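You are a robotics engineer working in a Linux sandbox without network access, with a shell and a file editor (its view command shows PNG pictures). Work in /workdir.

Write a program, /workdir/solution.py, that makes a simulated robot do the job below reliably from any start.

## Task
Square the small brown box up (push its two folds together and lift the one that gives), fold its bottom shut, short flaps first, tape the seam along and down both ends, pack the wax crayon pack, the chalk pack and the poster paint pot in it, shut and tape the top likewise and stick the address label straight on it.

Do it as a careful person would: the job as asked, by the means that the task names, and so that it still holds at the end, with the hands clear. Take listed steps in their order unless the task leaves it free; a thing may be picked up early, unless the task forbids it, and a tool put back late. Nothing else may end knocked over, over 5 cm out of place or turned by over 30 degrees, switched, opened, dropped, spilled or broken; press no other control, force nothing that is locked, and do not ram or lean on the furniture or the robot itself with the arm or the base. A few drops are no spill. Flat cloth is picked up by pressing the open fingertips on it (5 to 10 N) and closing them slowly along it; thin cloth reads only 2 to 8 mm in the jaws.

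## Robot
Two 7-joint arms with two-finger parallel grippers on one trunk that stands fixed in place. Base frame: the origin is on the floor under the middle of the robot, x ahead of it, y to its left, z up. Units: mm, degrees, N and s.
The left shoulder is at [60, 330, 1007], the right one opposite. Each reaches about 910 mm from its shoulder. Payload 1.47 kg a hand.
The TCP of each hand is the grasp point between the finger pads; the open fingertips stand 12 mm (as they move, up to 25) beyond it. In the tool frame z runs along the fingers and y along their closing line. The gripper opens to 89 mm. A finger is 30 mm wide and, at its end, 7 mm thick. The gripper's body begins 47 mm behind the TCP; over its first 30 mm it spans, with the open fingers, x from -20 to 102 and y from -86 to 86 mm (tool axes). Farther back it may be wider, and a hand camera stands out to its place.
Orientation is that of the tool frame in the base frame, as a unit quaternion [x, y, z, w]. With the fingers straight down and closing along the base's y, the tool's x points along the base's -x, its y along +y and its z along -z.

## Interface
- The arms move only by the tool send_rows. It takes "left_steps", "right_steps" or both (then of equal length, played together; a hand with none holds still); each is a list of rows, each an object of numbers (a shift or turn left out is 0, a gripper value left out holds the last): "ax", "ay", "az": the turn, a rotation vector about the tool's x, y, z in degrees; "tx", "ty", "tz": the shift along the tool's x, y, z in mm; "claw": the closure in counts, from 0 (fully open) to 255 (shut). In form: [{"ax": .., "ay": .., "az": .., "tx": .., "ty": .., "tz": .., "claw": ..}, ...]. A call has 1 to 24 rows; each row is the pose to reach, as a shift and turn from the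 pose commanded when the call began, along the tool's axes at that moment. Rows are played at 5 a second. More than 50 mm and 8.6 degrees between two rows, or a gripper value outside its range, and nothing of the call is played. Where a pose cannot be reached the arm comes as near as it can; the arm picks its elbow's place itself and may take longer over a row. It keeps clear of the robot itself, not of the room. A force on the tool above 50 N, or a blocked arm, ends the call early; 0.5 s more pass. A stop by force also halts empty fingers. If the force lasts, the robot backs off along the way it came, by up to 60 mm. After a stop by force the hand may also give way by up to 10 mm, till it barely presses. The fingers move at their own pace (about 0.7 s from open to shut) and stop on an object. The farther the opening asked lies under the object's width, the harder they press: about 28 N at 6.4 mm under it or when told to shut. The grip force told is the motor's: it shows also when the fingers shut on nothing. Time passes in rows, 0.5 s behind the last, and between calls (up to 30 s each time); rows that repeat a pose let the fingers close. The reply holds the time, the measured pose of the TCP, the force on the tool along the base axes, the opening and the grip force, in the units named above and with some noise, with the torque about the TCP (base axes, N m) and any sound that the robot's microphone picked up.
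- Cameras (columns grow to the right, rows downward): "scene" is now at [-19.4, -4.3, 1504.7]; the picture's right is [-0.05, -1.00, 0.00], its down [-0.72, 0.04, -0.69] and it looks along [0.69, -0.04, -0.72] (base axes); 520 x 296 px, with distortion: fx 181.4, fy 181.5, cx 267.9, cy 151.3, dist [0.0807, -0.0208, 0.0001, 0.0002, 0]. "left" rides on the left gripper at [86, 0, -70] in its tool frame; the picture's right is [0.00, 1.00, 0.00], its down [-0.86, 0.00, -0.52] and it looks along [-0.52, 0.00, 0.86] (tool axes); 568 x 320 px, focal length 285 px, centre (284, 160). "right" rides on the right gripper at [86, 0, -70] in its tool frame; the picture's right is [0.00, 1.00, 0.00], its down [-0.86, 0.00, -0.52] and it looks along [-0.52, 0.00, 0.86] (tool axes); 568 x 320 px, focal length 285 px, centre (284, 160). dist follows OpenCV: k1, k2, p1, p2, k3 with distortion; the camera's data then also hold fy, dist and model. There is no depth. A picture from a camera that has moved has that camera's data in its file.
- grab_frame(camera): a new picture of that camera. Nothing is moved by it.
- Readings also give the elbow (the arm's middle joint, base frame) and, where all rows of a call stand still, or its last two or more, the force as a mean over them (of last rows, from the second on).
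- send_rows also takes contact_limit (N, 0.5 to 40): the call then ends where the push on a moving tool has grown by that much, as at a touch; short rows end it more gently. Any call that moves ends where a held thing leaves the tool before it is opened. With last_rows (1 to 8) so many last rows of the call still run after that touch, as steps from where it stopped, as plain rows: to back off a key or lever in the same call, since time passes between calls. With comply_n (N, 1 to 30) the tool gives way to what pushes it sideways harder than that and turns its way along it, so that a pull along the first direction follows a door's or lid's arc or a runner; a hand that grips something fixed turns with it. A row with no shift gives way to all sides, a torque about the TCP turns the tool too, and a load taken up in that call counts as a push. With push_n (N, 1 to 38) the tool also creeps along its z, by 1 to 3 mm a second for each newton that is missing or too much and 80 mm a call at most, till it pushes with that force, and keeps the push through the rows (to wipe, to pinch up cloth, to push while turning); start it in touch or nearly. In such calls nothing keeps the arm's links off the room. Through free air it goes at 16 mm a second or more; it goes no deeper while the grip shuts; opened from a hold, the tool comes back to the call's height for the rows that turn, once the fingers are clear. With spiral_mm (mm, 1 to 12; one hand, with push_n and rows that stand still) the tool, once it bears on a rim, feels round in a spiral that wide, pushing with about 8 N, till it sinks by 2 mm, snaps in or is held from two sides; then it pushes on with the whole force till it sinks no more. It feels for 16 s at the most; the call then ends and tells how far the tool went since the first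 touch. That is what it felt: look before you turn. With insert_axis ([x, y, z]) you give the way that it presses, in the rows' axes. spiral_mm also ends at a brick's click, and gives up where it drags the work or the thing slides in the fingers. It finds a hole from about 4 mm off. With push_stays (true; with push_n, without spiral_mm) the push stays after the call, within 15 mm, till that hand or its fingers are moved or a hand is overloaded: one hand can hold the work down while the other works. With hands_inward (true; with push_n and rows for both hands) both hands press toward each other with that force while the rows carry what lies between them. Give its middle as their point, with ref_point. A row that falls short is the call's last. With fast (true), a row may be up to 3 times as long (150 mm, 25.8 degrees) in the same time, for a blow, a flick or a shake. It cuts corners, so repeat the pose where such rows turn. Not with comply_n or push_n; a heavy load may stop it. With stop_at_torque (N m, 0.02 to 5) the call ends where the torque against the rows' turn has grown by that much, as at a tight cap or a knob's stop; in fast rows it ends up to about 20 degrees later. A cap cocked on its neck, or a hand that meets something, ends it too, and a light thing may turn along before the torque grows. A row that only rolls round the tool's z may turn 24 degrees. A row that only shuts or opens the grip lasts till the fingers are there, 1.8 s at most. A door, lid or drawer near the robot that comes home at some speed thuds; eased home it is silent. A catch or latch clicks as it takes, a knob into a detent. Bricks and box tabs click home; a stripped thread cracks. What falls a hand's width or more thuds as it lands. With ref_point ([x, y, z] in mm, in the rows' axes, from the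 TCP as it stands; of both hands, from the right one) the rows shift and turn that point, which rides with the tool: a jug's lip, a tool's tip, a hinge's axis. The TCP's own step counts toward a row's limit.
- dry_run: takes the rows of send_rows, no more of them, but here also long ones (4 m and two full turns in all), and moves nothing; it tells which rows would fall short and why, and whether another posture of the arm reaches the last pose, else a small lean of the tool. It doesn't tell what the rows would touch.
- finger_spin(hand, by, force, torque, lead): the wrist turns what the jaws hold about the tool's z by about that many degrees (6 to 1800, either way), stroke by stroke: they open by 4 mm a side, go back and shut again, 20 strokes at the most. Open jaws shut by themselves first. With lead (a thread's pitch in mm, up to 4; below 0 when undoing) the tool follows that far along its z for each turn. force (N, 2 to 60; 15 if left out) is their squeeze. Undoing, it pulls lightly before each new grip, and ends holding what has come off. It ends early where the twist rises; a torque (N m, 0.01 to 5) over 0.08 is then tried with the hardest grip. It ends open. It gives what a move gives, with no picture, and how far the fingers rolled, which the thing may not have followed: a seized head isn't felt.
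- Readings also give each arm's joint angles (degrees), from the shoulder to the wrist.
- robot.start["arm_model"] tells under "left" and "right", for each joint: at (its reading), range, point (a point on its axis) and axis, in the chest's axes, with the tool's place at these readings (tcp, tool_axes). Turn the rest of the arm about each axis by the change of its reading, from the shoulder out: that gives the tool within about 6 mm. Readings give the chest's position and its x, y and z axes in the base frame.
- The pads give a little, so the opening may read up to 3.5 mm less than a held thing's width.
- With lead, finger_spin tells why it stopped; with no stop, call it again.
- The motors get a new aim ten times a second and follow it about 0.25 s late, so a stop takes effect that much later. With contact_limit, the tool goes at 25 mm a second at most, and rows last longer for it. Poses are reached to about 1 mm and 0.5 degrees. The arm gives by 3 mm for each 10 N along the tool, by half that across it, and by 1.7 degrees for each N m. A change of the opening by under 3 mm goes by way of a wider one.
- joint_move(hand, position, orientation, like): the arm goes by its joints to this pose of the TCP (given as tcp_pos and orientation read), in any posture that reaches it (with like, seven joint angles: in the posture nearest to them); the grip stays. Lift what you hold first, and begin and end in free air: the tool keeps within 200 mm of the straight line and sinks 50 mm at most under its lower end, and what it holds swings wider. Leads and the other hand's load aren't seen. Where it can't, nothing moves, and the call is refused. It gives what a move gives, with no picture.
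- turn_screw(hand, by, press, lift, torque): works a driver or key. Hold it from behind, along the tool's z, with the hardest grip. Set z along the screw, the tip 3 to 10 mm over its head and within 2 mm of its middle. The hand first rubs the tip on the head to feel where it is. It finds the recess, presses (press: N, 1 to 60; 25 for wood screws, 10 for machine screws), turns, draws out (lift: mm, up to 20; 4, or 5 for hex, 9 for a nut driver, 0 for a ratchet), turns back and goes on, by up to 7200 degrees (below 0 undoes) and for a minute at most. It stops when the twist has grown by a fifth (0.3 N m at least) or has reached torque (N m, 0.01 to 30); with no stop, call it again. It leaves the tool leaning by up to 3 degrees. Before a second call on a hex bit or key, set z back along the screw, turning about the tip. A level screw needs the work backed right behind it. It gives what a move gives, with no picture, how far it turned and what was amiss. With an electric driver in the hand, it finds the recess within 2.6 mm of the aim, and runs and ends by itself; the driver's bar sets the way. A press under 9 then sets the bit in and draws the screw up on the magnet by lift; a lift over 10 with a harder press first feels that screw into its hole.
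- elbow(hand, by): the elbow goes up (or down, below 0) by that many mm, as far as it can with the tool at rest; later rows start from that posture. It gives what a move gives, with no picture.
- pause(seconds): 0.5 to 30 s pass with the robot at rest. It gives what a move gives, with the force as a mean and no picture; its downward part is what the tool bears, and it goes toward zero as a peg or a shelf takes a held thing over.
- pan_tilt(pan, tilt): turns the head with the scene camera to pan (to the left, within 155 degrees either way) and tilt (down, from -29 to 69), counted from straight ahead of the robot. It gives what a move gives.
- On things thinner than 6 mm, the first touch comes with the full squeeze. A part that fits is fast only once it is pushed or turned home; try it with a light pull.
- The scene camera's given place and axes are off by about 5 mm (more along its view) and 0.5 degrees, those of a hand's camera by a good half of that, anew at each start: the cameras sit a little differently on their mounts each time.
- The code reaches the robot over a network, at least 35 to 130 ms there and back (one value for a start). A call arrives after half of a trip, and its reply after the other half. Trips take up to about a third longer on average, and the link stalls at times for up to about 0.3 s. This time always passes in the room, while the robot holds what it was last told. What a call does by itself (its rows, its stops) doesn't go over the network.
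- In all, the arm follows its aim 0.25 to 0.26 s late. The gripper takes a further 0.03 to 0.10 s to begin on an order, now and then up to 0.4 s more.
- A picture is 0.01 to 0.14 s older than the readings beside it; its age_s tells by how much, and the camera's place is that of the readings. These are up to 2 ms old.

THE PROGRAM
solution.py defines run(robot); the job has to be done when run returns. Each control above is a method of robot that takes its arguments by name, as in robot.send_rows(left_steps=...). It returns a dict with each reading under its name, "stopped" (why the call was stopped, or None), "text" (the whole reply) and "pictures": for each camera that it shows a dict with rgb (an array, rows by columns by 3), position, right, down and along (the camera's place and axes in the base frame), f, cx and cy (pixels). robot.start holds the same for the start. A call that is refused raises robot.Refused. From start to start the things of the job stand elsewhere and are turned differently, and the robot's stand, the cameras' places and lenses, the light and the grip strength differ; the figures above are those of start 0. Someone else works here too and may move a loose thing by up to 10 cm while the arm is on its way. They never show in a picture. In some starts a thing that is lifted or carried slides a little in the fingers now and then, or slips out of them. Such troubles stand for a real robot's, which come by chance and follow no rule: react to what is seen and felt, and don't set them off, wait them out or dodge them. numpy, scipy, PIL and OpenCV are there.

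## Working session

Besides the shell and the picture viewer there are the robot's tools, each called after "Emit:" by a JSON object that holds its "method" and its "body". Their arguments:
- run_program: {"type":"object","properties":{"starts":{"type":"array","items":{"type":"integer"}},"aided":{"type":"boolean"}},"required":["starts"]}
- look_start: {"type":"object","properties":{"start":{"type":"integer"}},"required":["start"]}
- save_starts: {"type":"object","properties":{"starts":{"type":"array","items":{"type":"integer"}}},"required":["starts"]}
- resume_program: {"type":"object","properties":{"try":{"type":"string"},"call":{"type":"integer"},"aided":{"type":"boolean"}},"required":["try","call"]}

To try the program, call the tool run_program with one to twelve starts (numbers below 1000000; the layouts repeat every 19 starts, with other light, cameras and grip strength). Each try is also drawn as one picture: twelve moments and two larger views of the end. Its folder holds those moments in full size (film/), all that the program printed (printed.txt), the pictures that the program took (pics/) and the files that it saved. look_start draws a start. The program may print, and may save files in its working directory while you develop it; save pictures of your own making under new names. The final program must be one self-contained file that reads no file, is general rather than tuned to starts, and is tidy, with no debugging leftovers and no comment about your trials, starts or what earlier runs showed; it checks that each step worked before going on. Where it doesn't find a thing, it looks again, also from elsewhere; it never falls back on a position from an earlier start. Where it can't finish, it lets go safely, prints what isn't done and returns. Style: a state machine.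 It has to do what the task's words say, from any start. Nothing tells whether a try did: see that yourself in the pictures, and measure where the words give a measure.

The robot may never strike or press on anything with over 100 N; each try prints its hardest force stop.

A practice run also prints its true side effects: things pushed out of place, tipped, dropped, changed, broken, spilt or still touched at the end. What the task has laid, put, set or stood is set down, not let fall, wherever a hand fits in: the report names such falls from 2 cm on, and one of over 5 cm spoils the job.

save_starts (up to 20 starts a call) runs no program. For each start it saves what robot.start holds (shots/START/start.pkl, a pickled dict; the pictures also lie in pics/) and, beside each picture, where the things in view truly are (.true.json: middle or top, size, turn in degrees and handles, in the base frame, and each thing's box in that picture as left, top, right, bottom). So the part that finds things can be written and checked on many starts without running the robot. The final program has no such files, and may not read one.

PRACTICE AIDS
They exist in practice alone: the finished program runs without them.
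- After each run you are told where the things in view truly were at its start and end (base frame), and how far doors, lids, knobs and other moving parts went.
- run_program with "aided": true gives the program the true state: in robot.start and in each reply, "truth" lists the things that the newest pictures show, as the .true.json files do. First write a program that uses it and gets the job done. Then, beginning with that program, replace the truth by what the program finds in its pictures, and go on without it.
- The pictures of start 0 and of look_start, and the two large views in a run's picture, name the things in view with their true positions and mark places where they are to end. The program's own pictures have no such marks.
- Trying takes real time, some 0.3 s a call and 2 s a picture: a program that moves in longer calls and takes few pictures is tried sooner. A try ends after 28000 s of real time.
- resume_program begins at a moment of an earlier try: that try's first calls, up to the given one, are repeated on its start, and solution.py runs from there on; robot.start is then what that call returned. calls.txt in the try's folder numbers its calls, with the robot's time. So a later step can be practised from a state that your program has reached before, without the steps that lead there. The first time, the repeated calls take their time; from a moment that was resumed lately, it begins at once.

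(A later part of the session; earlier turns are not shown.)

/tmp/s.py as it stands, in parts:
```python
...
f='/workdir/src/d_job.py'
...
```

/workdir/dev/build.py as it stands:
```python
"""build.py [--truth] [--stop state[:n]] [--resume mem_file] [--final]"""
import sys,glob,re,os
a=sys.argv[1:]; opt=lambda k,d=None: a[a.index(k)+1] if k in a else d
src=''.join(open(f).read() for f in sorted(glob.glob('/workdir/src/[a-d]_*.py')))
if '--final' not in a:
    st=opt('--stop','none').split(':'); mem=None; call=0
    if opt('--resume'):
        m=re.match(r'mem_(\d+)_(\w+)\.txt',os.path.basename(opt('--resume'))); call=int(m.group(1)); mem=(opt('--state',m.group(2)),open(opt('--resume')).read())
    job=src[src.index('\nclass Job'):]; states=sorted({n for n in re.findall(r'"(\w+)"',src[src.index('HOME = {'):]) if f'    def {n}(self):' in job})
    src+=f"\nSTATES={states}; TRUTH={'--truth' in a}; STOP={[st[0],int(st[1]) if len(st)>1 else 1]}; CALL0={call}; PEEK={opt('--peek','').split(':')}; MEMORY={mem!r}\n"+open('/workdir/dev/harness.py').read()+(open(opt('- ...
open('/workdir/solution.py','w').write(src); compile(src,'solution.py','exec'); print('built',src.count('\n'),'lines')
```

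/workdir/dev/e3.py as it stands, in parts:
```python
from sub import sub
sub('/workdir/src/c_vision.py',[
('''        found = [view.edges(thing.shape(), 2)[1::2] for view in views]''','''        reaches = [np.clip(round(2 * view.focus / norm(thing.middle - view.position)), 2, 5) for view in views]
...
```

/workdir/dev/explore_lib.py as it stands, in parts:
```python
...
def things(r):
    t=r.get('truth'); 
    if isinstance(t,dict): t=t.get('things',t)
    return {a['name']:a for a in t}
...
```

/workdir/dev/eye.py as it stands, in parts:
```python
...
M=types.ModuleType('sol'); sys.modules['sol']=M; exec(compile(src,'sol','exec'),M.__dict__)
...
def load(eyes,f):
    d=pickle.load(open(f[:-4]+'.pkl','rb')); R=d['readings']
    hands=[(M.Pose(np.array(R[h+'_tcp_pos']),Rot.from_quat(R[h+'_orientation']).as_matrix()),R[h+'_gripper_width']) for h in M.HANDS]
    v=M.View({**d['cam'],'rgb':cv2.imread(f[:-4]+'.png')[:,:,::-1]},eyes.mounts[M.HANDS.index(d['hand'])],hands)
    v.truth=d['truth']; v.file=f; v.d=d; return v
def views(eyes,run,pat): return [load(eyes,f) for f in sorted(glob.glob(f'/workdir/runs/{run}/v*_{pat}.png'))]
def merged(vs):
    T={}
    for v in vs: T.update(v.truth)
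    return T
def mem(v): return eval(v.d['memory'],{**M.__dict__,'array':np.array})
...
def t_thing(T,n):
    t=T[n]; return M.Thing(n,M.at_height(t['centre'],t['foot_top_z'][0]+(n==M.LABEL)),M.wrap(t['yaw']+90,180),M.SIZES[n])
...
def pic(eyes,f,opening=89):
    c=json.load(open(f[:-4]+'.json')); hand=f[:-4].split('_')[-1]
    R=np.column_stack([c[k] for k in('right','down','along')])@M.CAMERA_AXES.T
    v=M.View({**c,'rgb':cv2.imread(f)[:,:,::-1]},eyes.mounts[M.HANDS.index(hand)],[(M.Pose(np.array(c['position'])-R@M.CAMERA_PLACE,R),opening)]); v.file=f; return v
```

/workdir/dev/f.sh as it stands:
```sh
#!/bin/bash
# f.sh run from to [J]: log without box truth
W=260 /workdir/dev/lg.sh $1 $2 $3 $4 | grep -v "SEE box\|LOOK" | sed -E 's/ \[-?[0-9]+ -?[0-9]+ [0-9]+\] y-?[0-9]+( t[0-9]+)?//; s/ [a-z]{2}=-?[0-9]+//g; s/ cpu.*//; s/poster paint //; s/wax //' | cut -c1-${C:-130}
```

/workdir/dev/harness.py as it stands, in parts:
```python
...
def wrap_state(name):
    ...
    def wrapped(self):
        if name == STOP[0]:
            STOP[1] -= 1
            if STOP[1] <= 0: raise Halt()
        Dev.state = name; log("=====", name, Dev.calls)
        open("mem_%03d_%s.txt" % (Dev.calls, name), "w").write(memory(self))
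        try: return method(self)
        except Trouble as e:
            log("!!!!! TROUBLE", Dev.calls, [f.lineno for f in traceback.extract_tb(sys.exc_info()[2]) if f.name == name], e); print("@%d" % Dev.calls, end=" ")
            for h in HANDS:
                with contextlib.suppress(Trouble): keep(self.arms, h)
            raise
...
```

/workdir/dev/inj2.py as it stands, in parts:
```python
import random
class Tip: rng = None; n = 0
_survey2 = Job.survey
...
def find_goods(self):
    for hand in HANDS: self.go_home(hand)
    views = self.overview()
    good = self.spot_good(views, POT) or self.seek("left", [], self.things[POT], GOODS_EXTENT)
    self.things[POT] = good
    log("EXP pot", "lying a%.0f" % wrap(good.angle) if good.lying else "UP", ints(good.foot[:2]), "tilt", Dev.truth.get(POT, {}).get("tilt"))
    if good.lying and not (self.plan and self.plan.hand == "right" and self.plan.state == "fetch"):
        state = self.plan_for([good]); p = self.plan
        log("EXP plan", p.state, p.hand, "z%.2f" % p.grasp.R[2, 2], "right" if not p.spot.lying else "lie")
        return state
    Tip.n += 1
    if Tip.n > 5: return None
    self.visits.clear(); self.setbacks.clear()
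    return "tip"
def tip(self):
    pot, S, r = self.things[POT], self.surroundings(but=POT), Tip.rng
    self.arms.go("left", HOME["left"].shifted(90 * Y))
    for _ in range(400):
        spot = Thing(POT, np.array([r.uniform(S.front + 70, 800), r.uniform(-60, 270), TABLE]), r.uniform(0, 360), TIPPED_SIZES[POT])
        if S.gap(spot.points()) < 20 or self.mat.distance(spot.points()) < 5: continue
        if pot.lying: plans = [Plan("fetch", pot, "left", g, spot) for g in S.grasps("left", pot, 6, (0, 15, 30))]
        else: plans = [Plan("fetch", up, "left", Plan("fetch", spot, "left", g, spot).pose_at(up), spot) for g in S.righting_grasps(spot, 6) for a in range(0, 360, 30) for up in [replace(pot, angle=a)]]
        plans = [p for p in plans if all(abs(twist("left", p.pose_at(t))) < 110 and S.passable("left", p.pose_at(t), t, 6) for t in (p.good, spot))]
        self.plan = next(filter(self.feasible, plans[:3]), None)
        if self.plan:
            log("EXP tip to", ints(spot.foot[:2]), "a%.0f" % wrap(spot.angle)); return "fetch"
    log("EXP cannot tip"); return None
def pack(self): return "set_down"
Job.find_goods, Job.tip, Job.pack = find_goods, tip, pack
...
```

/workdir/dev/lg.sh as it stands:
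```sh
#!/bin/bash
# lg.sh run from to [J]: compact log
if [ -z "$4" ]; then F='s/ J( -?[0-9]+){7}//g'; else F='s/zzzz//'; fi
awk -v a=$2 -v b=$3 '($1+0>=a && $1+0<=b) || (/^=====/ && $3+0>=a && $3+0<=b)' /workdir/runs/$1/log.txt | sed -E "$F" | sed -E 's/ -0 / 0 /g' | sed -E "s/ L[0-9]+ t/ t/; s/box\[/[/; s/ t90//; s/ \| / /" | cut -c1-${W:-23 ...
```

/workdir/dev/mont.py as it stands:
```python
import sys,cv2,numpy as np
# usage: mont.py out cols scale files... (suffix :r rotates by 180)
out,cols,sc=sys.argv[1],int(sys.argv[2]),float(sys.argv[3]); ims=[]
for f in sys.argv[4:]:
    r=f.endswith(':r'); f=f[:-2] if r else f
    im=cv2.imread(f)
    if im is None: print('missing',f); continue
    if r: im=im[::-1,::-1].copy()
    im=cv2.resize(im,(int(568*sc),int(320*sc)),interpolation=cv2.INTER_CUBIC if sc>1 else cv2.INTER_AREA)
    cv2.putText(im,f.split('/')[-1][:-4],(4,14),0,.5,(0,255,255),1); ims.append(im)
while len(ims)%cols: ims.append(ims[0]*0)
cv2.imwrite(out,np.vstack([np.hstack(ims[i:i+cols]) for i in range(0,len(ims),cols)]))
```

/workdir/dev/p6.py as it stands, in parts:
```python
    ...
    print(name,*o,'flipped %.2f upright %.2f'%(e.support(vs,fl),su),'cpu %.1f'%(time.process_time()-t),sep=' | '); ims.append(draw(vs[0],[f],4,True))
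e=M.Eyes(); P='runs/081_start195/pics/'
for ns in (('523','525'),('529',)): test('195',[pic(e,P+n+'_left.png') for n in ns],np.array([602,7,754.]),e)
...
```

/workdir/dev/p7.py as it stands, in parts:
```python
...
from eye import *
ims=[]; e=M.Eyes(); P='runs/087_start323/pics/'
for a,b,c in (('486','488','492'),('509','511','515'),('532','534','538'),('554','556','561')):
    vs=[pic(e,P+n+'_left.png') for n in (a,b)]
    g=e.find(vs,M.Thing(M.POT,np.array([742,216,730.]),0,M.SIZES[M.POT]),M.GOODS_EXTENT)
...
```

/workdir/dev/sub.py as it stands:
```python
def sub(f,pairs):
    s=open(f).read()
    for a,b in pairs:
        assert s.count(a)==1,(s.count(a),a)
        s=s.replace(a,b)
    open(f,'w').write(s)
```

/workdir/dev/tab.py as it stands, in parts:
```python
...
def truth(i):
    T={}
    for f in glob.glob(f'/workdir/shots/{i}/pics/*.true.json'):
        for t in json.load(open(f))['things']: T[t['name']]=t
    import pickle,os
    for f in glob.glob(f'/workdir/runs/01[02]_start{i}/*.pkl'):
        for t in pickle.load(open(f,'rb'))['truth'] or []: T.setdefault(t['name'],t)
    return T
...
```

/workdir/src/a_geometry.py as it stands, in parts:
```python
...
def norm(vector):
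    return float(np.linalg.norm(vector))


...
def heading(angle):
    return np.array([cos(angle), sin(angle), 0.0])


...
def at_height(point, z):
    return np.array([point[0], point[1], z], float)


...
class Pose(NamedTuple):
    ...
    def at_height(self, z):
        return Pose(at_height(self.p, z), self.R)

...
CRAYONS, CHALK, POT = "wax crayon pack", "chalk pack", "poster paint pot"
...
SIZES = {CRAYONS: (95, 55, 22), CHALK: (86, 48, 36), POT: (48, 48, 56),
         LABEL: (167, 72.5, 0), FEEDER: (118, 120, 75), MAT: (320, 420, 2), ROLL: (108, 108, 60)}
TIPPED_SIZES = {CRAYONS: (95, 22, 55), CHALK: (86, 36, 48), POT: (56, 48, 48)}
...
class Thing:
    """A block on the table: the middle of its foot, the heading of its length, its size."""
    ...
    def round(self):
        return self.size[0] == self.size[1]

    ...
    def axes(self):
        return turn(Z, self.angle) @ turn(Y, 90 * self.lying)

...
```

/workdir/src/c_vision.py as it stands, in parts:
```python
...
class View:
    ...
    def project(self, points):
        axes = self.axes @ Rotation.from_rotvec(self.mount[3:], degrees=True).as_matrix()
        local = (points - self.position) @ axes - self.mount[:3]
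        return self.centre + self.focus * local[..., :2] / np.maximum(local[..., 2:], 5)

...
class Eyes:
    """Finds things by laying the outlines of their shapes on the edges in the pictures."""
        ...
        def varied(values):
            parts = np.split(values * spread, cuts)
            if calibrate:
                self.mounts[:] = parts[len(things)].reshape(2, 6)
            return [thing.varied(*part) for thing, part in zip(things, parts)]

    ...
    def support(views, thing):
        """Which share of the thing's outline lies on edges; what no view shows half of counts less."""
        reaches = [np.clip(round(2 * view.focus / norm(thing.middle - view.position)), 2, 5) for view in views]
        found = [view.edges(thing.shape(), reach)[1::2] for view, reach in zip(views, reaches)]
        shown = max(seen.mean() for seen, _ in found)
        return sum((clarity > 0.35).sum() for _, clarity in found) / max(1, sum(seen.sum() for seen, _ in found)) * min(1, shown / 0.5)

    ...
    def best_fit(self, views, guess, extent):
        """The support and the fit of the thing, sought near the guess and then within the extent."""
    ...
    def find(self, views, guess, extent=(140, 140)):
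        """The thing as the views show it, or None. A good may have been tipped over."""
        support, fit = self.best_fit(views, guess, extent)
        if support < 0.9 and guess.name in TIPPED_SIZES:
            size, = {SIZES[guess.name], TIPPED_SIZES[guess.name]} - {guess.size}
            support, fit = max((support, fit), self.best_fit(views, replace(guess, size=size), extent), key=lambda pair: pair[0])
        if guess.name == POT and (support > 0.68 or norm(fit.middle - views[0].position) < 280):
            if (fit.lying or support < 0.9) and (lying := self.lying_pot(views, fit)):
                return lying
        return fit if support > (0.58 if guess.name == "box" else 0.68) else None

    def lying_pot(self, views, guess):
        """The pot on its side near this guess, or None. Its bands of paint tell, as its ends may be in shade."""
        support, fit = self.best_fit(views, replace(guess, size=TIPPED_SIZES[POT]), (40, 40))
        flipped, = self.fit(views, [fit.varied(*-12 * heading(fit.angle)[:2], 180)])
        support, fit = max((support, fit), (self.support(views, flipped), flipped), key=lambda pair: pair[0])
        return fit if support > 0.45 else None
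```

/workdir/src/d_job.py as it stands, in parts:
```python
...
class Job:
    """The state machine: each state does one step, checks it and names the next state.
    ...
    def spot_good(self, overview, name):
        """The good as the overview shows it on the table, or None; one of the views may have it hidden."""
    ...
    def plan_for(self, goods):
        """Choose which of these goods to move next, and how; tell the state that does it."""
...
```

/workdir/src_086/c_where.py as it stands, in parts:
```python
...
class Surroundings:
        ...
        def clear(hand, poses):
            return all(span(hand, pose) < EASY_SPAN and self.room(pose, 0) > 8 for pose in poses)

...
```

```bash
cd /workdir && cat > /tmp/q.py <<'EOF'
import sys,random; sys.path.insert(0,'dev')
from eye import *
for fs,ext in ((['088_start310/v242_fetch_l.png'],(30,30)),(['088_start316/v079_find_goods_l.png','088_start316/v081_find_goods_l.png'],(100,100))):
    e=M.Eyes(); vs=[load(e,'runs/'+f) for f in fs]; e.mounts[:]=mem(vs[0])['mounts']; c=np.array(merged(vs)[M.POT]['centre'])
    for size in (M.SIZES[M.POT],M.TIPPED_SIZES[M.POT]):
        g=M.Thing(M.POT,M.at_height(c,730),0,size); s,f=e.best_fit(vs,g,ext); r=e.find(vs,g,ext); l=e.lying_pot(vs,f)
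        print(fs[0],size,'%.2f'%s,f.middle-c,'%.0f'%f.angle,r and r.lying,l and '%.2f'%e.support(vs,l))
EOF
dev/py /tmp/q.py
dev/py - <<'EOF'
import sys; sys.path.insert(0,'dev')
from sub import sub
sub('dev/inj2.py',[('''    good = self.spot_good(views, POT) or''','''    packs = [g for n in (CRAYONS, CHALK) if n in self.things and (g := self.spot_good(views, n))]
    if packs:
        self.things.update({g.name: g for g in packs}); return self.plan_for(packs)
    good = self.spot_good(views, POT) or'''),
('''    if good.lying and not (''','''    if good.lying and Tip.again:
        Tip.again = False; return "tip"
    if good.lying and not ('''),
('class Tip: rng = None; n = 0','class Tip: rng = None; n = 0; again = False'),
('''    self.visits.clear(); self''','''    Tip.again = not good.lying and Tip.n > 1
    self.visits.clear(); self'''),
('if Tip.n > 5','if Tip.n > 4'),
('r.uniform(S.front + 70, 800), r.uniform(-60, 270)','r.uniform(S.front + 70, 850), r.uniform(-60, 270)'),
('''def pack(self): return "set_down"''','''_pack = Job.pack
def pack(self):
    if self.plan.good.name == POT: return "set_down"
    _pack(self); self.stack += self.things.pop(self.plan.good.name).size[2]; self.plan = None
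    return "find_goods"''')])
EOF
dev/py dev/build.py --extra dev/inj2.py
```

```text
088_start310/v242_fetch_l.png (48, 48, 56) 0.49 [ -7.4 -22.6   4. ] 6 None None
088_start310/v242_fetch_l.png (56, 48, 48) 0.54 [-1.5 -0.1  0. ] 95 None None
088_start316/v079_find_goods_l.png (48, 48, 56) 0.67 [-6.9 -8.   5. ] 1 True 0.84
088_start316/v079_find_goods_l.png (56, 48, 48) 0.84 [ 1.1 -0.8  1. ] 164 True 0.82
built 2022 lines
```

```bash
cd /workdir && dev/py - <<'EOF'
import sys; sys.path.insert(0,'dev')
from sub import sub
s=open('src/c_vision.py').read()
i=s.index('        if guess.name == POT and (support > 0.68')
open('src/c_vision.py','w').write(s[:i]+'''        if guess.name == POT and (fit.lying or support < 0.9):
            likely = support > 0.6 or norm(fit.middle - views[0].position) < 280
            if likely and (pot := self.lying_pot(views, fit)):
                return pot
        return fit if support > (0.58 if guess.name == "box" else 0.68) else None

    def lying_pot(self, views, guess):
        """The pot on its side near this guess, or None. Its bands of paint tell, as its ends may be in shade."""
        fit = guess if guess.lying else self.best_fit(views, replace(guess, size=TIPPED_SIZES[POT]), (40, 40))[1]
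        flipped, = self.fit(views, [fit.varied(*-12 * heading(fit.angle)[:2], 180)])
        fit = max(fit, flipped, key=lambda pot: self.support(views, pot))
        return fit if self.support(views, fit) > 0.45 else None
''')
EOF
dev/py /tmp/q.py; dev/py - <<'EOF'
import sys; sys.path.insert(0,'dev')
from eye import *
e=M.Eyes()
for P,sets in (('runs/087_start323/pics/',(('486','488','492'),('509','511','515'),('532','534','538'),('554','556','561'))),('runs/081_start195/pics/',(('523','525','529'),))):
  for a,b,c in sets:
    g=e.find([pic(e,P+n+'_left.png') for n in (a,b)],M.Thing(M.POT,np.array([742,216,730.]),0,M.SIZES[M.POT]),M.GOODS_EXTENT)
    v=pic(e,P+c+'_left.png'); f=e.find([v],g,(30,30)); print(g.foot,round(g.angle),'|',f and (f.foot,round(f.angle),f.lying,round(e.support([v],f),2)))
EOF
dev/py dev/build.py --extra dev/inj2.py
```

```text
088_start310/v242_fetch_l.png (48, 48, 56) 0.49 [ -7.4 -22.6   4. ] 6 True None
088_start310/v242_fetch_l.png (56, 48, 48) 0.54 [-1.5 -0.1  0. ] 95 True 0.54
088_start316/v079_find_goods_l.png (48, 48, 56) 0.67 [-6.9 -8.   5. ] 1 True 0.84
088_start316/v079_find_goods_l.png (56, 48, 48) 0.84 [ 1.1 -0.8  1. ] 164 True 0.84
[700.4 262.9 730. ] 80 | (array([705.5, 265.2, 730. ]), 79, True, np.float64(0.66))
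[700.8 262.9 730. ] 79 | (array([705.5, 265. , 730. ]), 79, True, np.float64(0.66))
[700.8 262.8 730. ] 79 | (array([705.3, 265.3, 730. ]), 79, True, np.float64(0.65))
[700.8 262.8 730. ] 79 | (array([704.9, 265.2, 730. ]), 79, True, np.float64(0.72))
[598.3   9.8 730. ] -74 | (array([601.3,  12.4, 730. ]), -69, True, np.float64(0.71))
built 2023 lines
```

Emit:
{"method": "run_program", "body": {"starts": [323,195,316,318,310,305], "aided": true}}

```text
start 323: the program ran to its end; ended at 652 s after 379 calls; force stops 0; side effects: none; picture: runs/089_start323/film.png
truly, at the start (base frame, mm): small brown box middle [693.0, -188.0, 734.0], turned -94.0 degrees; wax crayon pack middle [578.0, 16.0, 741.0], turned -89.0 degrees; small brown box inside top [649.0, -185.0, 810.0], turned -94.0 degrees; chalk pack middle [627.0, 155.0, 748.0], turned 70.0 degrees; poster paint pot middle [742.0, 216.0, 758.0], turned -159.0 degrees; address label middle [848.0, 35.0, 805.0], turned -92.0 degrees; small brown box front bottom flap middle [605.0, -181.0, 734.0], turned to 0.0 degrees (shut 90.0, open 0.0); small brown box left bottom flap middle [611.0, -147.0, 740.0], turned to 0.0 degrees (shut 90.0, open 0.0); small brown box back bottom flap middle [593.0, -331.0, 743.0], turned to 0.0 degrees (shut 90.0, open 0.0); small brown box left wall middle [696.0, -153.0, 740.0], turned to 2.0 degrees (shut 90.0, open 0.0); small brown box back wall middle [682.0, -338.0, 743.0], turned to 178.0 degrees (shut 90.0, open 0.0)
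truly, at the end (base frame, mm): small brown box middle [694.0, -188.0, 734.0], turned -95.0 degrees; wax crayon pack middle [585.0, -217.0, 755.0], turned -97.0 degrees; small brown box inside top [649.0, -185.0, 810.0], turned -95.0 degrees; chalk pack middle [589.0, -212.0, 784.0], turned 83.0 degrees; poster paint pot middle [656.0, -42.0, 759.0], turned 136.0 degrees; address label middle [848.0, 35.0, 805.0], turned -92.0 degrees; small brown box back bottom flap middle [594.0, -331.0, 743.0], turned to 0.5 degrees (shut 90.0, open 0.0); small brown box back wall middle [682.0, -338.0, 743.0], turned to 178.0 degrees (shut 90.0, open 0.0); label feeder middle [849.0, 35.0, 767.0], turned -92.0 degrees; red tape gun middle [708.0, -544.0, 759.0], turned 6.0 degrees; small brown box back top flap middle [771.0, -345.0, 743.0], turned to 0.0 degrees (shut 90.0, open 0.0); small brown box front bottom flap middle [605.0, -181.0, 734.0], turned to 0.0 degrees (shut 90.0, open 0.0)
truly, parts that move: small brown box front bottom flap turns from 90 (shut) to 0 (open) degrees: 0 at the start, 0 to 0 on the way, 0 at the end; small brown box left bottom flap turns from 90 (shut) to 0 (open) degrees: 0 at the start, 0 to 0.4 on the way, 0.4 at the end; small brown box back bottom flap turns from 90 (shut) to 0 (open) degrees: 0 at the start, 0 to 0.5 on the way, 0.5 at the end; small brown box left wall turns from 90 (shut) to 0 (open) degrees: 2 at the start, 2 to 2 on the way, 2 at the end; small brown box back wall turns from 90 (shut) to 0 (open) degrees: 178 at the start, 178 to 178 on the way, 178 at the end; small brown box back top flap turns from 90 (shut) to 0 (open) degrees: 0 at the start, 0 to 0 on the way, 0 at the end; small brown box front top flap turns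 from 90 (shut) to 0 (open) degrees: 0 at the start, 0 to 0 on the way, 0 at the end; small brown box left top flap turns from 90 (shut) to 0 (open) degrees: 0 at the start, 0 to 0 on the way, 0 at the end
@41 fetch: the fingers came down on the wax crayon pack
END None 379

start 195: the program ran to its end; ended at 247 s after 165 calls; force stops 0; side effects: none; picture: runs/089_start195/film.png
truly, at the start (base frame, mm): wax crayon pack middle [602.0, 27.0, 741.0], turned 25.0 degrees; small brown box inside top [676.0, -171.0, 810.0], turned -122.0 degrees; chalk pack middle [625.0, 203.0, 748.0], turned -165.0 degrees; poster paint pot middle [777.0, 191.0, 758.0], turned -68.0 degrees; address label middle [797.0, 54.0, 805.0], turned -80.0 degrees; small brown box back bottom flap middle [559.0, -275.0, 743.0], turned to 0.0 degrees (shut 90.0, open 0.0); small brown box right bottom flap middle [544.0, -307.0, 736.0], turned to -0.0 degrees (shut 90.0, open 0.0); small brown box back wall middle [635.0, -322.0, 743.0], turned to 178.0 degrees (shut 90.0, open 0.0); small brown box front bottom flap middle [638.0, -148.0, 734.0], turned to 0.0 degrees (shut 90.0, open 0.0); small brown box left bottom flap middle [660.0, -120.0, 740.0], turned to 0.0 degrees (shut 90.0, open 0.0)
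truly, at the end (base frame, mm): wax crayon pack middle [587.0, -218.0, 755.0], turned -97.0 degrees; small brown box inside top [676.0, -171.0, 810.0], turned -122.0 degrees; chalk pack middle [625.0, 203.0, 748.0], turned -165.0 degrees; poster paint pot middle [777.0, 191.0, 758.0], turned -68.0 degrees; address label middle [797.0, 54.0, 805.0], turned -80.0 degrees; small brown box right bottom flap middle [544.0, -307.0, 736.0], turned to -0.1 degrees (shut 90.0, open 0.0); small brown box back bottom flap middle [559.0, -275.0, 743.0], turned to 0.5 degrees (shut 90.0, open 0.0); small brown box back wall middle [635.0, -322.0, 743.0], turned to 178.0 degrees (shut 90.0, open 0.0); small brown box back top flap middle [710.0, -369.0, 743.0], turned to 0.0 degrees (shut 90.0, open 0.0); small yellow t-shirt middle [731.0, 560.0, 737.0]; red tape gun middle [753.0, -559.0, 759.0], turned 21.0 degrees
truly, parts that move: small brown box back bottom flap turns from 90 (shut) to 0 (open) degrees: 0 at the start, 0 to 0.5 on the way, 0.5 at the end; small brown box right bottom flap turns from 90 (shut) to 0 (open) degrees: -0 at the start, -0.1 to -0 on the way, -0.1 at the end; small brown box back wall turns from 90 (shut) to 0 (open) degrees: 178 at the start, 178 to 178 on the way, 178 at the end; small brown box front bottom flap turns from 90 (shut) to 0 (open) degrees: 0 at the start, 0 to 0.1 on the way, 0.1 at the end; small brown box left bottom flap turns from 90 (shut) to 0 (open) degrees: 0 at the start, 0 to 0 on the way, 0 at the end; small brown box back top flap turns from 90 (shut) to 0 (open) degrees: 0 at the start, 0 to 0 on the way, 0 at the end; small brown box left wall turns from 90 (shut) to 0 (open) degrees: 2 at the start, 2 to 2 on the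 way, 2 at the end; small brown box front top flap turns from 90 (shut) to 0 (open) degrees: 0 at the start, 0 to 0 on the way, -0 at the end
@66 fetch: the chalk pack is no longer where it was
@89 fetch: the chalk pack is no longer where it was
@112 fetch: the chalk pack is no longer where it was
@135 fetch: the chalk pack is no longer where it was
@158 fetch: the chalk pack is no longer where it was
Not done: square the box up; shut and tape the bottom; pack the wax crayon pack; pack the chalk pack; pack the poster paint pot; shut and tape the top; stick the label on
END None 165

start 316: the program ran to its end; ended at 703 s after 419 calls; force stops 0; side effects: none; picture: runs/089_start316/film.png
truly, at the start (base frame, mm): small brown box middle [660.0, -141.0, 734.0], turned -93.0 degrees; wax crayon pack middle [598.0, 72.0, 741.0], turned -107.0 degrees; small brown box inside top [616.0, -139.0, 810.0], turned -93.0 degrees; chalk pack middle [630.0, 157.0, 748.0], turned -91.0 degrees; poster paint pot middle [747.0, 219.0, 758.0], turned 57.0 degrees; address label middle [774.0, 92.0, 805.0], turned -84.0 degrees; small brown box back bottom flap middle [564.0, -286.0, 743.0], turned to 0.0 degrees (shut 90.0, open 0.0); small brown box back wall middle [652.0, -291.0, 743.0], turned to 178.0 degrees (shut 90.0, open 0.0); small brown box front bottom flap middle [571.0, -137.0, 734.0], turned to 0.0 degrees (shut 90.0, open 0.0); small brown box left bottom flap middle [577.0, -102.0, 740.0], turned to 0.0 degrees (shut 90.0, open 0.0); small brown box back top flap middle [741.0, -296.0, 743.0], turned to 0.0 degrees (shut 90.0, open 0.0); small brown box left wall middle [662.0, -106.0, 740.0], turned to 2.0 degrees (shut 90.0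, open 0.0); small brown box front top flap middle [749.0, -146.0, 734.0], turned to 0.0 degrees (shut 90.0, open 0.0); small brown box left top flap middle [747.0, -111.0, 740.0], turned to 0.0 degrees (shut 90.0, open 0.0); red tape gun middle [706.0, -477.0, 759.0], turned 11.0 degrees
truly, at the end (base frame, mm): small brown box middle [661.0, -141.0, 734.0], turned -93.0 degrees; wax crayon pack middle [588.0, -175.0, 755.0], turned -97.0 degrees; small brown box inside top [616.0, -139.0, 810.0], turned -93.0 degrees; chalk pack middle [585.0, -174.0, 784.0], turned -97.0 degrees; poster paint pot middle [631.0, 19.0, 759.0], turned 139.0 degrees; address label middle [774.0, 92.0, 805.0], turned -84.0 degrees; label feeder middle [775.0, 93.0, 767.0], turned -84.0 degrees; red tape gun middle [706.0, -477.0, 759.0], turned 11.0 degrees; small brown box back wall middle [653.0, -291.0, 743.0], turned to 178.0 degrees (shut 90.0, open 0.0); small brown box back bottom flap middle [564.0, -286.0, 743.0], turned to 0.4 degrees (shut 90.0, open 0.0); small brown box back top flap middle [741.0, -296.0, 743.0], turned to 0.0 degrees (shut 90.0, open 0.0); small brown box left wall middle [663.0, -106.0, 740.0], turned to 2.0 degrees (shut 90.0, open 0.0); small brown box left bottom flap middle [578.0, -102.0, 740.0], turned to 0.3 degrees (shut 90.0, open 0.0)
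truly, parts that move: small brown box back bottom flap turns from 90 (shut) to 0 (open) degrees: 0 at the start, 0 to 0.4 on the way, 0.4 at the end; small brown box back wall turns from 90 (shut) to 0 (open) degrees: 178 at the start, 178 to 178 on the way, 178 at the end; small brown box front bottom flap turns from 90 (shut) to 0 (open) degrees: 0 at the start, 0 to 0.1 on the way, 0.1 at the end; small brown box left bottom flap turns from 90 (shut) to 0 (open) degrees: 0 at the start, 0 to 0.3 on the way, 0.3 at the end; small brown box back top flap turns from 90 (shut) to 0 (open) degrees: 0 at the start, 0 to 0 on the way, 0 at the end; small brown box left wall turns from 90 (shut) to 0 (open) degrees: 2 at the start, 2 to 2 on the way, 2 at the end; small brown box front top flap turns from 90 (shut) to 0 (open) degrees: 0 at the start, 0 to 0 on the way, 0 at the end; small brown box left top flap turns from 90 (shut) to 0 (open) degrees: 0 at the start, 0 to 0 on the way, 0 at the end
@291 fetch: the left hand lost its load
END None 419

start 318: the program ran to its end; ended at 954 s after 565 calls; force stops 0; side effects: none; picture: runs/089_start318/film.png
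truly, at the start (base frame, mm): small brown box middle [608.0, -261.0, 734.0], turned -81.0 degrees; wax crayon pack middle [569.0, -52.0, 741.0], turned 108.0 degrees; small brown box inside top [564.0, -268.0, 810.0], turned -81.0 degrees; chalk pack middle [553.0, 38.0, 748.0], turned 103.0 degrees; poster paint pot middle [732.0, 137.0, 758.0], turned 39.0 degrees; address label middle [711.0, -1.0, 805.0], turned -94.0 degrees; small brown box left bottom flap middle [518.0, -240.0, 740.0], turned to 0.0 degrees (shut 90.0, open 0.0); small brown box front bottom flap middle [520.0, -275.0, 734.0], turned to 0.0 degrees (shut 90.0, open 0.0); small brown box left wall middle [602.0, -226.0, 740.0], turned to 2.0 degrees (shut 90.0, open 0.0); small brown box back bottom flap middle [545.0, -423.0, 743.0], turned to 0.0 degrees (shut 90.0, open 0.0); small brown box back wall middle [632.0, -409.0, 743.0], turned to 178.0 degrees (shut 90.0, open 0.0); label feeder middle [712.0, -1.0, 767.0], turned -94.0 degrees; small brown box left top flap middle [686.0, -212.0, 740.0], turned to 0.0 degrees (shut 90.0, open 0.0); small brown box front top flap middle [696.0, -246.0, 734.0], turned to 0.0 degrees (shut 90.0, open 0.0); small brown box back top flap middle [720.0, -394.0, 743.0], turned to 0.0 degrees (shut 90.0, open 0.0)
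truly, at the end (base frame, mm): small brown box middle [608.0, -261.0, 734.0], turned -81.0 degrees; wax crayon pack middle [585.0, -240.0, 789.0], turned -97.0 degrees; small brown box inside top [564.0, -268.0, 810.0], turned -81.0 degrees; chalk pack middle [585.0, -240.0, 760.0], turned -98.0 degrees; poster paint pot middle [557.0, 101.0, 758.0], turned 179.0 degrees; address label middle [711.0, -1.0, 805.0], turned -94.0 degrees; label feeder middle [712.0, -1.0, 767.0], turned -94.0 degrees; small brown box back wall middle [633.0, -409.0, 743.0], turned to 178.0 degrees (shut 90.0, open 0.0); small brown box back bottom flap middle [545.0, -423.0, 743.0], turned to 0.0 degrees (shut 90.0, open 0.0); small brown box back top flap middle [720.0, -394.0, 743.0], turned to 0.0 degrees (shut 90.0, open 0.0); small brown box left wall middle [602.0, -226.0, 740.0], turned to 2.0 degrees (shut 90.0, open 0.0); small brown box front bottom flap middle [520.0, -275.0, 734.0], turned to 0.0 degrees (shut 90.0, open 0.0); small brown box front top flap middle [696.0, -246.0, 734.0], turned to 0.0 degrees (shut 90.0, open 0.0); small brown box left bottom flap middle [519.0, -240.0, 740.0], turned to 0.0 degrees (shut 90.0, open 0.0); red tape gun middle [692.0, -607.0, 759.0], turned 1.0 degrees; small brown box left top flap middle [686.0, -212.0, 740.0], turned to 0.0 degrees (shut 90.0, open 0.0)
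truly, parts that move: small brown box left bottom flap turns from 90 (shut) to 0 (open) degrees: 0 at the start, 0 to 0 on the way, 0 at the end; small brown box front bottom flap turns from 90 (shut) to 0 (open) degrees: 0 at the start, 0 to 0 on the way, 0 at the end; small brown box left wall turns from 90 (shut) to 0 (open) degrees: 2 at the start, 2 to 2 on the way, 2 at the end; small brown box back bottom flap turns from 90 (shut) to 0 (open) degrees: 0 at the start, 0 to 0 on the way, 0 at the end; small brown box back wall turns from 90 (shut) to 0 (open) degrees: 178 at the start, 178 to 178 on the way, 178 at the end; small brown box left top flap turns from 90 (shut) to 0 (open) degrees: 0 at the start, 0 to 0 on the way, 0 at the end; small brown box front top flap turns from 90 (shut) to 0 (open) degrees: 0 at the start, 0 to 0 on the way, 0 at the end; small brown box back top flap turns from 90 (shut) to 0 (open) degrees: 0 at the start, 0 to 0 on the way, 0 at the end
@103 fetch: the wax crayon pack is no longer where it was
@407 fetch: the poster paint pot is no longer where it was
END None 565

start 310: the program ran to its end; ended at 620 s after 382 calls; force stops 0; side effects: none; picture: runs/089_start310/film.png
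truly, at the start (base frame, mm): small brown box middle [650.0, -237.0, 734.0], turned -88.0 degrees; wax crayon pack middle [640.0, 20.0, 741.0], turned -79.0 degrees; small brown box inside top [605.0, -238.0, 810.0], turned -88.0 degrees; chalk pack middle [605.0, 132.0, 748.0], turned -140.0 degrees; poster paint pot middle [592.0, 230.0, 758.0], turned -124.0 degrees; address label middle [803.0, 42.0, 805.0], turned -78.0 degrees; small brown box left bottom flap middle [564.0, -205.0, 740.0], turned to 0.0 degrees (shut 90.0, open 0.0); small brown box front bottom flap middle [561.0, -240.0, 734.0], turned to 0.0 degrees (shut 90.0, open 0.0); small brown box back bottom flap middle [566.0, -390.0, 743.0], turned to 0.0 degrees (shut 90.0, open 0.0); small brown box left wall middle [649.0, -202.0, 740.0], turned to 2.0 degrees (shut 90.0, open 0.0); small brown box back wall middle [655.0, -387.0, 743.0], turned to 178.0 degrees (shut 90.0, open 0.0)
truly, at the end (base frame, mm): small brown box middle [650.0, -237.0, 734.0], turned -88.0 degrees; wax crayon pack middle [584.0, -217.0, 753.0], turned -97.0 degrees; small brown box inside top [606.0, -238.0, 810.0], turned -88.0 degrees; chalk pack middle [586.0, -218.0, 782.0], turned -97.0 degrees; poster paint pot middle [556.0, 22.0, 754.0], turned -30.0 degrees; address label middle [803.0, 42.0, 805.0], turned -78.0 degrees; small brown box back bottom flap middle [567.0, -390.0, 743.0], turned to 0.0 degrees (shut 90.0, open 0.0); small brown box back wall middle [655.0, -387.0, 743.0], turned to 178.0 degrees (shut 90.0, open 0.0); small brown box front bottom flap middle [561.0, -240.0, 734.0], turned to 0.0 degrees (shut 90.0, open 0.0); small yellow t-shirt middle [731.0, 560.0, 737.0]; small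 brown box back top flap middle [744.0, -384.0, 743.0], turned to 0.0 degrees (shut 90.0, open 0.0); small brown box left bottom flap middle [564.0, -205.0, 740.0], turned to 0.4 degrees (shut 90.0, open 0.0); red tape gun middle [769.0, -567.0, 759.0], turned 12.0 degrees
truly, parts that move: small brown box left bottom flap turns from 90 (shut) to 0 (open) degrees: 0 at the start, 0 to 0.4 on the way, 0.4 at the end; small brown box front bottom flap turns from 90 (shut) to 0 (open) degrees: 0 at the start, 0 to 0 on the way, 0 at the end; small brown box back bottom flap turns from 90 (shut) to 0 (open) degrees: 0 at the start, 0 to 0 on the way, 0 at the end; small brown box left wall turns from 90 (shut) to 0 (open) degrees: 2 at the start, 2 to 2 on the way, 2 at the end; small brown box back wall turns from 90 (shut) to 0 (open) degrees: 178 at the start, 178 to 178 on the way, 178 at the end; small brown box back top flap turns from 90 (shut) to 0 (open) degrees: 0 at the start, 0 to 0 on the way, 0 at the end; small brown box front top flap turns from 90 (shut) to 0 (open) degrees: 0 at the start, 0 to 0 on the way, 0 at the end; small brown box left top flap turns from 90 (shut) to 0 (open) degrees: 0 at the start, 0 to 0 on the way, 0 at the end
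@283 fetch: the poster paint pot is no longer where it was
@306 fetch: the poster paint pot is no longer where it was
@329 fetch: the poster paint pot is no longer where it was
@352 fetch: the poster paint pot is no longer where it was
@375 fetch: the poster paint pot is no longer where it was
Not done: square the box up; shut and tape the bottom; pack the wax crayon pack; pack the chalk pack; pack the poster paint pot; shut and tape the top; stick the label on
END None 382

start 305: the program ran to its end; ended at 835 s after 477 calls; force stops 0; side effects: none; picture: runs/089_start305/film.png
truly, at the start (base frame, mm): small brown box middle [656.0, -293.0, 734.0], turned -93.0 degrees; wax crayon pack middle [592.0, -68.0, 741.0], turned 75.0 degrees; small brown box inside top [612.0, -290.0, 810.0], turned -93.0 degrees; chalk pack middle [578.0, 50.0, 748.0], turned -8.0 degrees; poster paint pot middle [554.0, 138.0, 758.0], turned -7.0 degrees; address label middle [806.0, -21.0, 805.0], turned -72.0 degrees; small brown box back bottom flap middle [560.0, -438.0, 743.0], turned to 0.0 degrees (shut 90.0, open 0.0); small brown box front bottom flap middle [568.0, -288.0, 734.0], turned to 0.0 degrees (shut 90.0, open 0.0); small brown box left bottom flap middle [574.0, -253.0, 740.0], turned to 0.0 degrees (shut 90.0, open 0.0); small brown box back wall middle [648.0, -443.0, 743.0], turned to 178.0 degrees (shut 90.0, open 0.0); small brown box left wall middle [658.0, -258.0, 740.0], turned to 2.0 degrees (shut 90.0, open 0.0); small brown box back top flap middle [737.0, -447.0, 743.0], turned to 0.0 degrees (shut 90.0, open 0.0); small brown box front top flap middle [745.0, -298.0, 734.0], turned to 0.0 degrees (shut 90.0, open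 0.0); small brown box left top flap middle [743.0, -262.0, 740.0], turned to 0.0 degrees (shut 90.0, open 0.0)
truly, at the end (base frame, mm): small brown box middle [657.0, -293.0, 734.0], turned -93.0 degrees; wax crayon pack middle [588.0, -241.0, 788.0], turned 83.0 degrees; small brown box inside top [612.0, -290.0, 810.0], turned -93.0 degrees; chalk pack middle [590.0, -239.0, 759.0], turned -97.0 degrees; poster paint pot middle [554.0, -19.0, 758.0], turned -141.0 degrees; address label middle [806.0, -21.0, 805.0], turned -72.0 degrees; small brown box back wall middle [648.0, -443.0, 743.0], turned to 178.0 degrees (shut 90.0, open 0.0); small brown box back bottom flap middle [560.0, -438.0, 743.0], turned to 0.0 degrees (shut 90.0, open 0.0); label feeder middle [807.0, -21.0, 767.0], turned -72.0 degrees; small brown box back top flap middle [737.0, -448.0, 743.0], turned to 0.0 degrees (shut 90.0, open 0.0); small brown box front bottom flap middle [568.0, -288.0, 734.0], turned to 0.0 degrees (shut 90.0, open 0.0); small brown box left wall middle [659.0, -258.0, 740.0], turned to 2.0 degrees (shut 90.0, open 0.0); small brown box left bottom flap middle [574.0, -253.0, 740.0], turned to 0.4 degrees (shut 90.0, open 0.0); small brown box front top flap middle [746.0, -298.0, 734.0], turned to -0.0 degrees (shut 90.0, open 0.0); small brown box left top flap middle [744.0, -263.0, 740.0], turned to 0.0 degrees (shut 90.0, open 0.0)
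truly, parts that move: small brown box back bottom flap turns from 90 (shut) to 0 (open) degrees: 0 at the start, 0 to 0 on the way, 0 at the end; small brown box front bottom flap turns from 90 (shut) to 0 (open) degrees: 0 at the start, 0 to 0 on the way, 0 at the end; small brown box left bottom flap turns from 90 (shut) to 0 (open) degrees: 0 at the start, 0 to 0.4 on the way, 0.4 at the end; small brown box back wall turns from 90 (shut) to 0 (open) degrees: 178 at the start, 178 to 178 on the way, 178 at the end; small brown box left wall turns from 90 (shut) to 0 (open) degrees: 2 at the start, 2 to 2 on the way, 2 at the end; small brown box back top flap turns from 90 (shut) to 0 (open) degrees: 0 at the start, 0 to 0 on the way, 0 at the end; small brown box front top flap turns from 90 (shut) to 0 (open) degrees: 0 at the start, 0 to 0 on the way, -0 at the end; small brown box left top flap turns from 90 (shut) to 0 (open) degrees: 0 at the start, 0 to 0 on the way, 0 at the end
END None 477
```

```bash
cd /workdir && for s in 323 316 318 310 305; do echo "-- $s"; grep -E "^EXP|!!!!|===== plan_anew" runs/089_start$s/log.txt | grep -v "tip to" | sed 's/EXP //; s/poster paint //; s/!!!!! TROUBLE//; s/pot //; s/plan fetch //; s/tilt /t/' | cut -c1-40 | tr '\n' ';'; echo; done; dev/f.sh 089_start195 59 66 | cut -c1-130 | grep SEE; dev/f.sh 089_start310 275 283 | cut -c1-130 | grep SEE; dev/f.sh 089_start323 33 41 | cut -c1-130; dev/py dev/mont.py m.png 3 0.7 runs/089_start195/v0{60,62,66}_* runs/089_start310/v2{78,83}_* runs/089_start323/v04[23]_*r.png
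```

```text
-- 323
 41 [1689] the fingers came down on the ;UP 743 217 t0;lying a50 611 250 t88;left z-0.87 right;UP 657 -38 t4;===== plan_anew 200;UP 655 -41 t4;===== plan_anew 236;UP 657 -44 t5;lying a-106 604 94 t88;lying a-45 731 75 t88;left z-0.64 lie;lying a28 557 0 t88;left z-0.87 right;UP 657 -42 t4;
-- 316
UP 748 219 t0;lying a174 709 219 t88;left z-0.50 right;UP 554 39 t0;lying a-171 616 267 t88;lying a140 636 191 t88;left z-0.50 right;UP 555 39 t0;lying a142 836 222 t88; 291 [1691] the left hand lost its load;lying a145 794 253 t88;left z-0.50 right;UP 555 39 t0;lying a-157 680 221 t88;lying a-100 667 251 t88;left z-0.87 right;UP 630 18 t3;
-- 318
===== plan_anew 94; 103 [1685] the wax crayon pack is no lo;UP 733 137 t0;lying a131 626 202 t88;left z-0.50 right;UP 556 101 t0;lying a170 699 216 t88;lying a110 743 170 t88;left z-0.87 right;UP 556 -20 t0;lying a-108 661 269 t92;lying a-42 830 162 t88;left z-0.87 lie;lying a62 557 118 t88;left z-0.87 right; 407 [1685] the is no longer where it wa;lying a62 557 118 t88;left z-0.87 right;UP 555 -21 t0;lying a-114 572 198 t88;lying a81 742 216 t88;left z-1.00 lie;lying a150 554 -20 t88;left z-0.50 right;UP 557 101 t0;
-- 310
UP 591 232 t0;lying a91 729 172 t88;left z-0.87 right;UP 655 -40 t4;lying a31 587 199 t88;lying a-43 765 171 t88;left z-0.97 lie;lying a60 555 22 t88;left z-0.87 right; 283 [1685] the is no longer where it wa;lying a60 555 21 t88;left z-0.87 right; 306 [1685] the is no longer where it wa;lying a60 555 22 t88;left z-0.87 right; 329 [1685] the is no longer where it wa;lying a60 555 22 t88;left z-0.87 right; 352 [1685] the is no longer where it wa;lying a61 555 21 t88;left z-0.87 right; 375 [1685] the is no longer where it wa;
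-- 305
UP 554 138 t0;lying a-130 585 94 t88;left z-0.87 right;UP 656 -58 t0;lying a73 693 103 t88;lying a-51 726 94 t88;left z-0.97 lie;lying a32 554 2 t88;left z-0.87 right;UP 655 -58 t0;lying a63 632 191 t88;lying a-45 815 264 t92;left z-0.87 lie;lying a31 557 -2 t88;left z-0.87 right;UP 656 -61 t0;lying a-117 670 126 t88;lying a175 677 -17 t88;left z-0.50 right;UP 555 -19 t0;
60 SEE chalk pack sup 1.00 623 204 748 a-75.0  err -1.9 0.9 -0.0
64 SEE chalk pack sup 0.69 621 215 748 a-75.2  err -3.9 11.8 -0.2 BIG
64 SEE chalk pack sup 0.45 617 214 754 a-75.5  err -8.4 10.7 -0.5 BIG
66 SEE chalk pack sup 0.65 620 218 748 a-74.8  err -4.9 15.0 0.2 BIG
66 SEE chalk pack sup 0.43 616 217 754 a-75.3  err -8.8 13.9 -0.3 BIG
279 SEE pot sup 0.77 555 22 754 a59.9  err -1.3 -0.4 0.0
279 SEE pot sup 0.72 558 25 758 a63.1  err 2.5 3.3 0.0
283 SEE pot sup 0.29 541 -6 754 a61.1  err -14.8 -28.5 0.0 BIG
283 SEE pot sup 0.36 561 42 758 a0.4  err 5.0 20.3 0.0 BIG
283 SEE pot sup 0.24 542 25 754 a6.4  err -14.2 3.1 0.0 BIG
33 t63 |l 586 420 1056 F 0 0 0 w89
34 DRY every row is in reach
===== fetch 34
35 t68 |r 603 18 931 F 0 -0 0 w89
36 t70 |r 603 17 872 F 0 0 0 w89
37 SEE crayon pack sup 1.00 577 17 741 a1.0  err -0.7 1.3 0.0
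38 t71 |r 603 17 818 F 0 0 0 w75
39 SEE crayon pack sup 1.00 577 17 741 a1.0  err -1.0 1.3 -0.0
40 t72 |r 601 17 808 F 0 -0 -1 w75
41 t75 |r 603 17 769 F 0 -0 2 w75 TOUCH
missing runs/089_start195/v060_find_goods_l.pkl
missing runs/089_start195/v062_*
missing runs/089_start195/v066_fetch_l.pkl
missing runs/089_start310/v278_*
missing runs/089_start310/v283_fetch_l.pkl[ WARN:0@0.016] global loadsave.cpp:275 findDecoder imread_('runs/089_start195/v062_*'): can't open/read file: check file path/integrity
[ WARN:0@0.021] global loadsave.cpp:275 findDecoder imread_('runs/089_start310/v278_*'): can't open/read file: check file path/integrity
```

View /workdir/m.png

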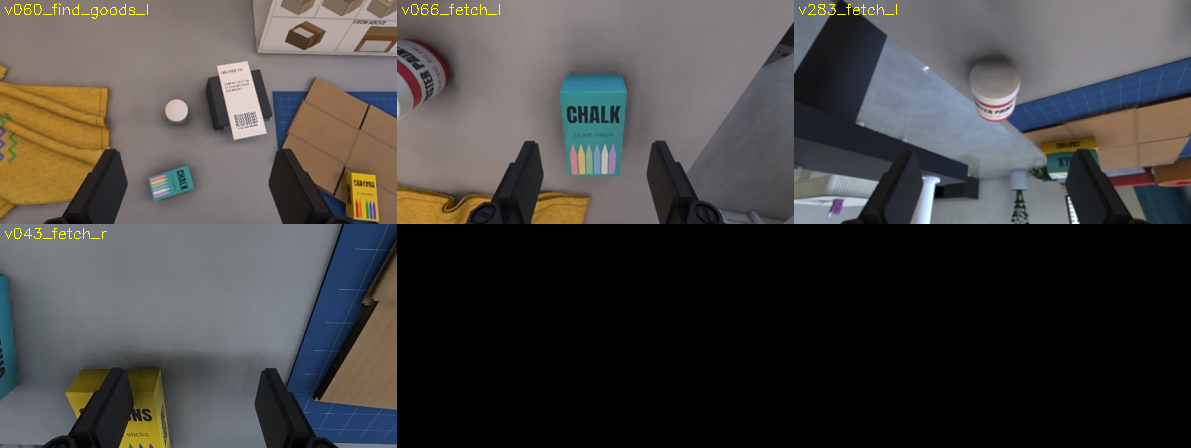

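```bash
cd /workdir && cat > /tmp/q2.py <<'EOF'
import sys,random; sys.path.insert(0,'dev')
from eye import *
im=cv2.blur(cv2.imread('runs/089_start195/v066_fetch_l.png'),(5,5))[:,:,::-1]
print('end face',im[113,283],'top',im[135,283],'table',im[90,283])
# g/b of the mat and of chalk faces over many starts
mat=[];ch=[]
fs=glob.glob('runs/0[78]*/v*_find_goods_l.png')+glob.glob('runs/0[78]*/v*_fetch_?.png'); random.seed(0); random.shuffle(fs)
for f in fs[:500]:
    e=M.Eyes(); v=load(e,f)
    try: m=mem(v)
    except Exception: continue
    e.mounts[:]=m['mounts']; M_=m['job']['mat']
    def at(P):
        px=v.project(np.array(P)); ok=(px[:,0]>0)&(px[:,0]<567)&(px[:,1]>0)&(px[:,1]<319)&(((np.array(P)-v.position)@v.axes[:,2])>20); c=v.rgb[px[ok,1].astype(int),px[ok,0].astype(int)]; return c[~np.isnan(c[:,0])]
    c=at([M_.top+[x,y,0] for x in range(-140,141,10) for y in range(120,200,10)]); c=c[c[:,2]>1.5*c[:,0]]
    if len(c)>30: mat.append((np.median(c[:,1]/c[:,2]),np.percentile(c[:,1]/c[:,2],90)))
    t=v.truth.get(M.CHALK)
    if t and t['centre'][2]<750 and t['centre'][1]>-60 and 'fetch' in f:
        g=t_thing(v.truth,M.CHALK)
        for k in (0,1):
            for s in (1,-1):
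                n=s*g.axes[:,k]; p=g.middle+n*g.size[k]/2; d=v.position-p
                if n@d/np.linalg.norm(d)>.25:
                    c=at([p+a*g.axes[:,1-k]+b*Z for a in range(-15,16,5) for b in (-5,0,5)]); c=c[c[:,1]>1.3*c[:,0]]
                    if len(c)>10: ch.append(np.median(c[:,1]/c[:,2]))
np.set_printoptions(precision=2)
print(len(mat),np.percentile(mat,[0,50,90,99,100],axis=0).T,len(ch),np.percentile(ch,[0,5,10,25,50,100]))
EOF
dev/py /tmp/q2.py
```

```text
end face [ 46 113 136] top [ 54 136 138] table [103  98  99]
380 [[0.58 0.63 0.65 0.67 0.68]
 [0.6  0.66 0.69 1.05 1.08]] 100 [0.82 0.83 0.83 0.87 0.92 1.07]
```

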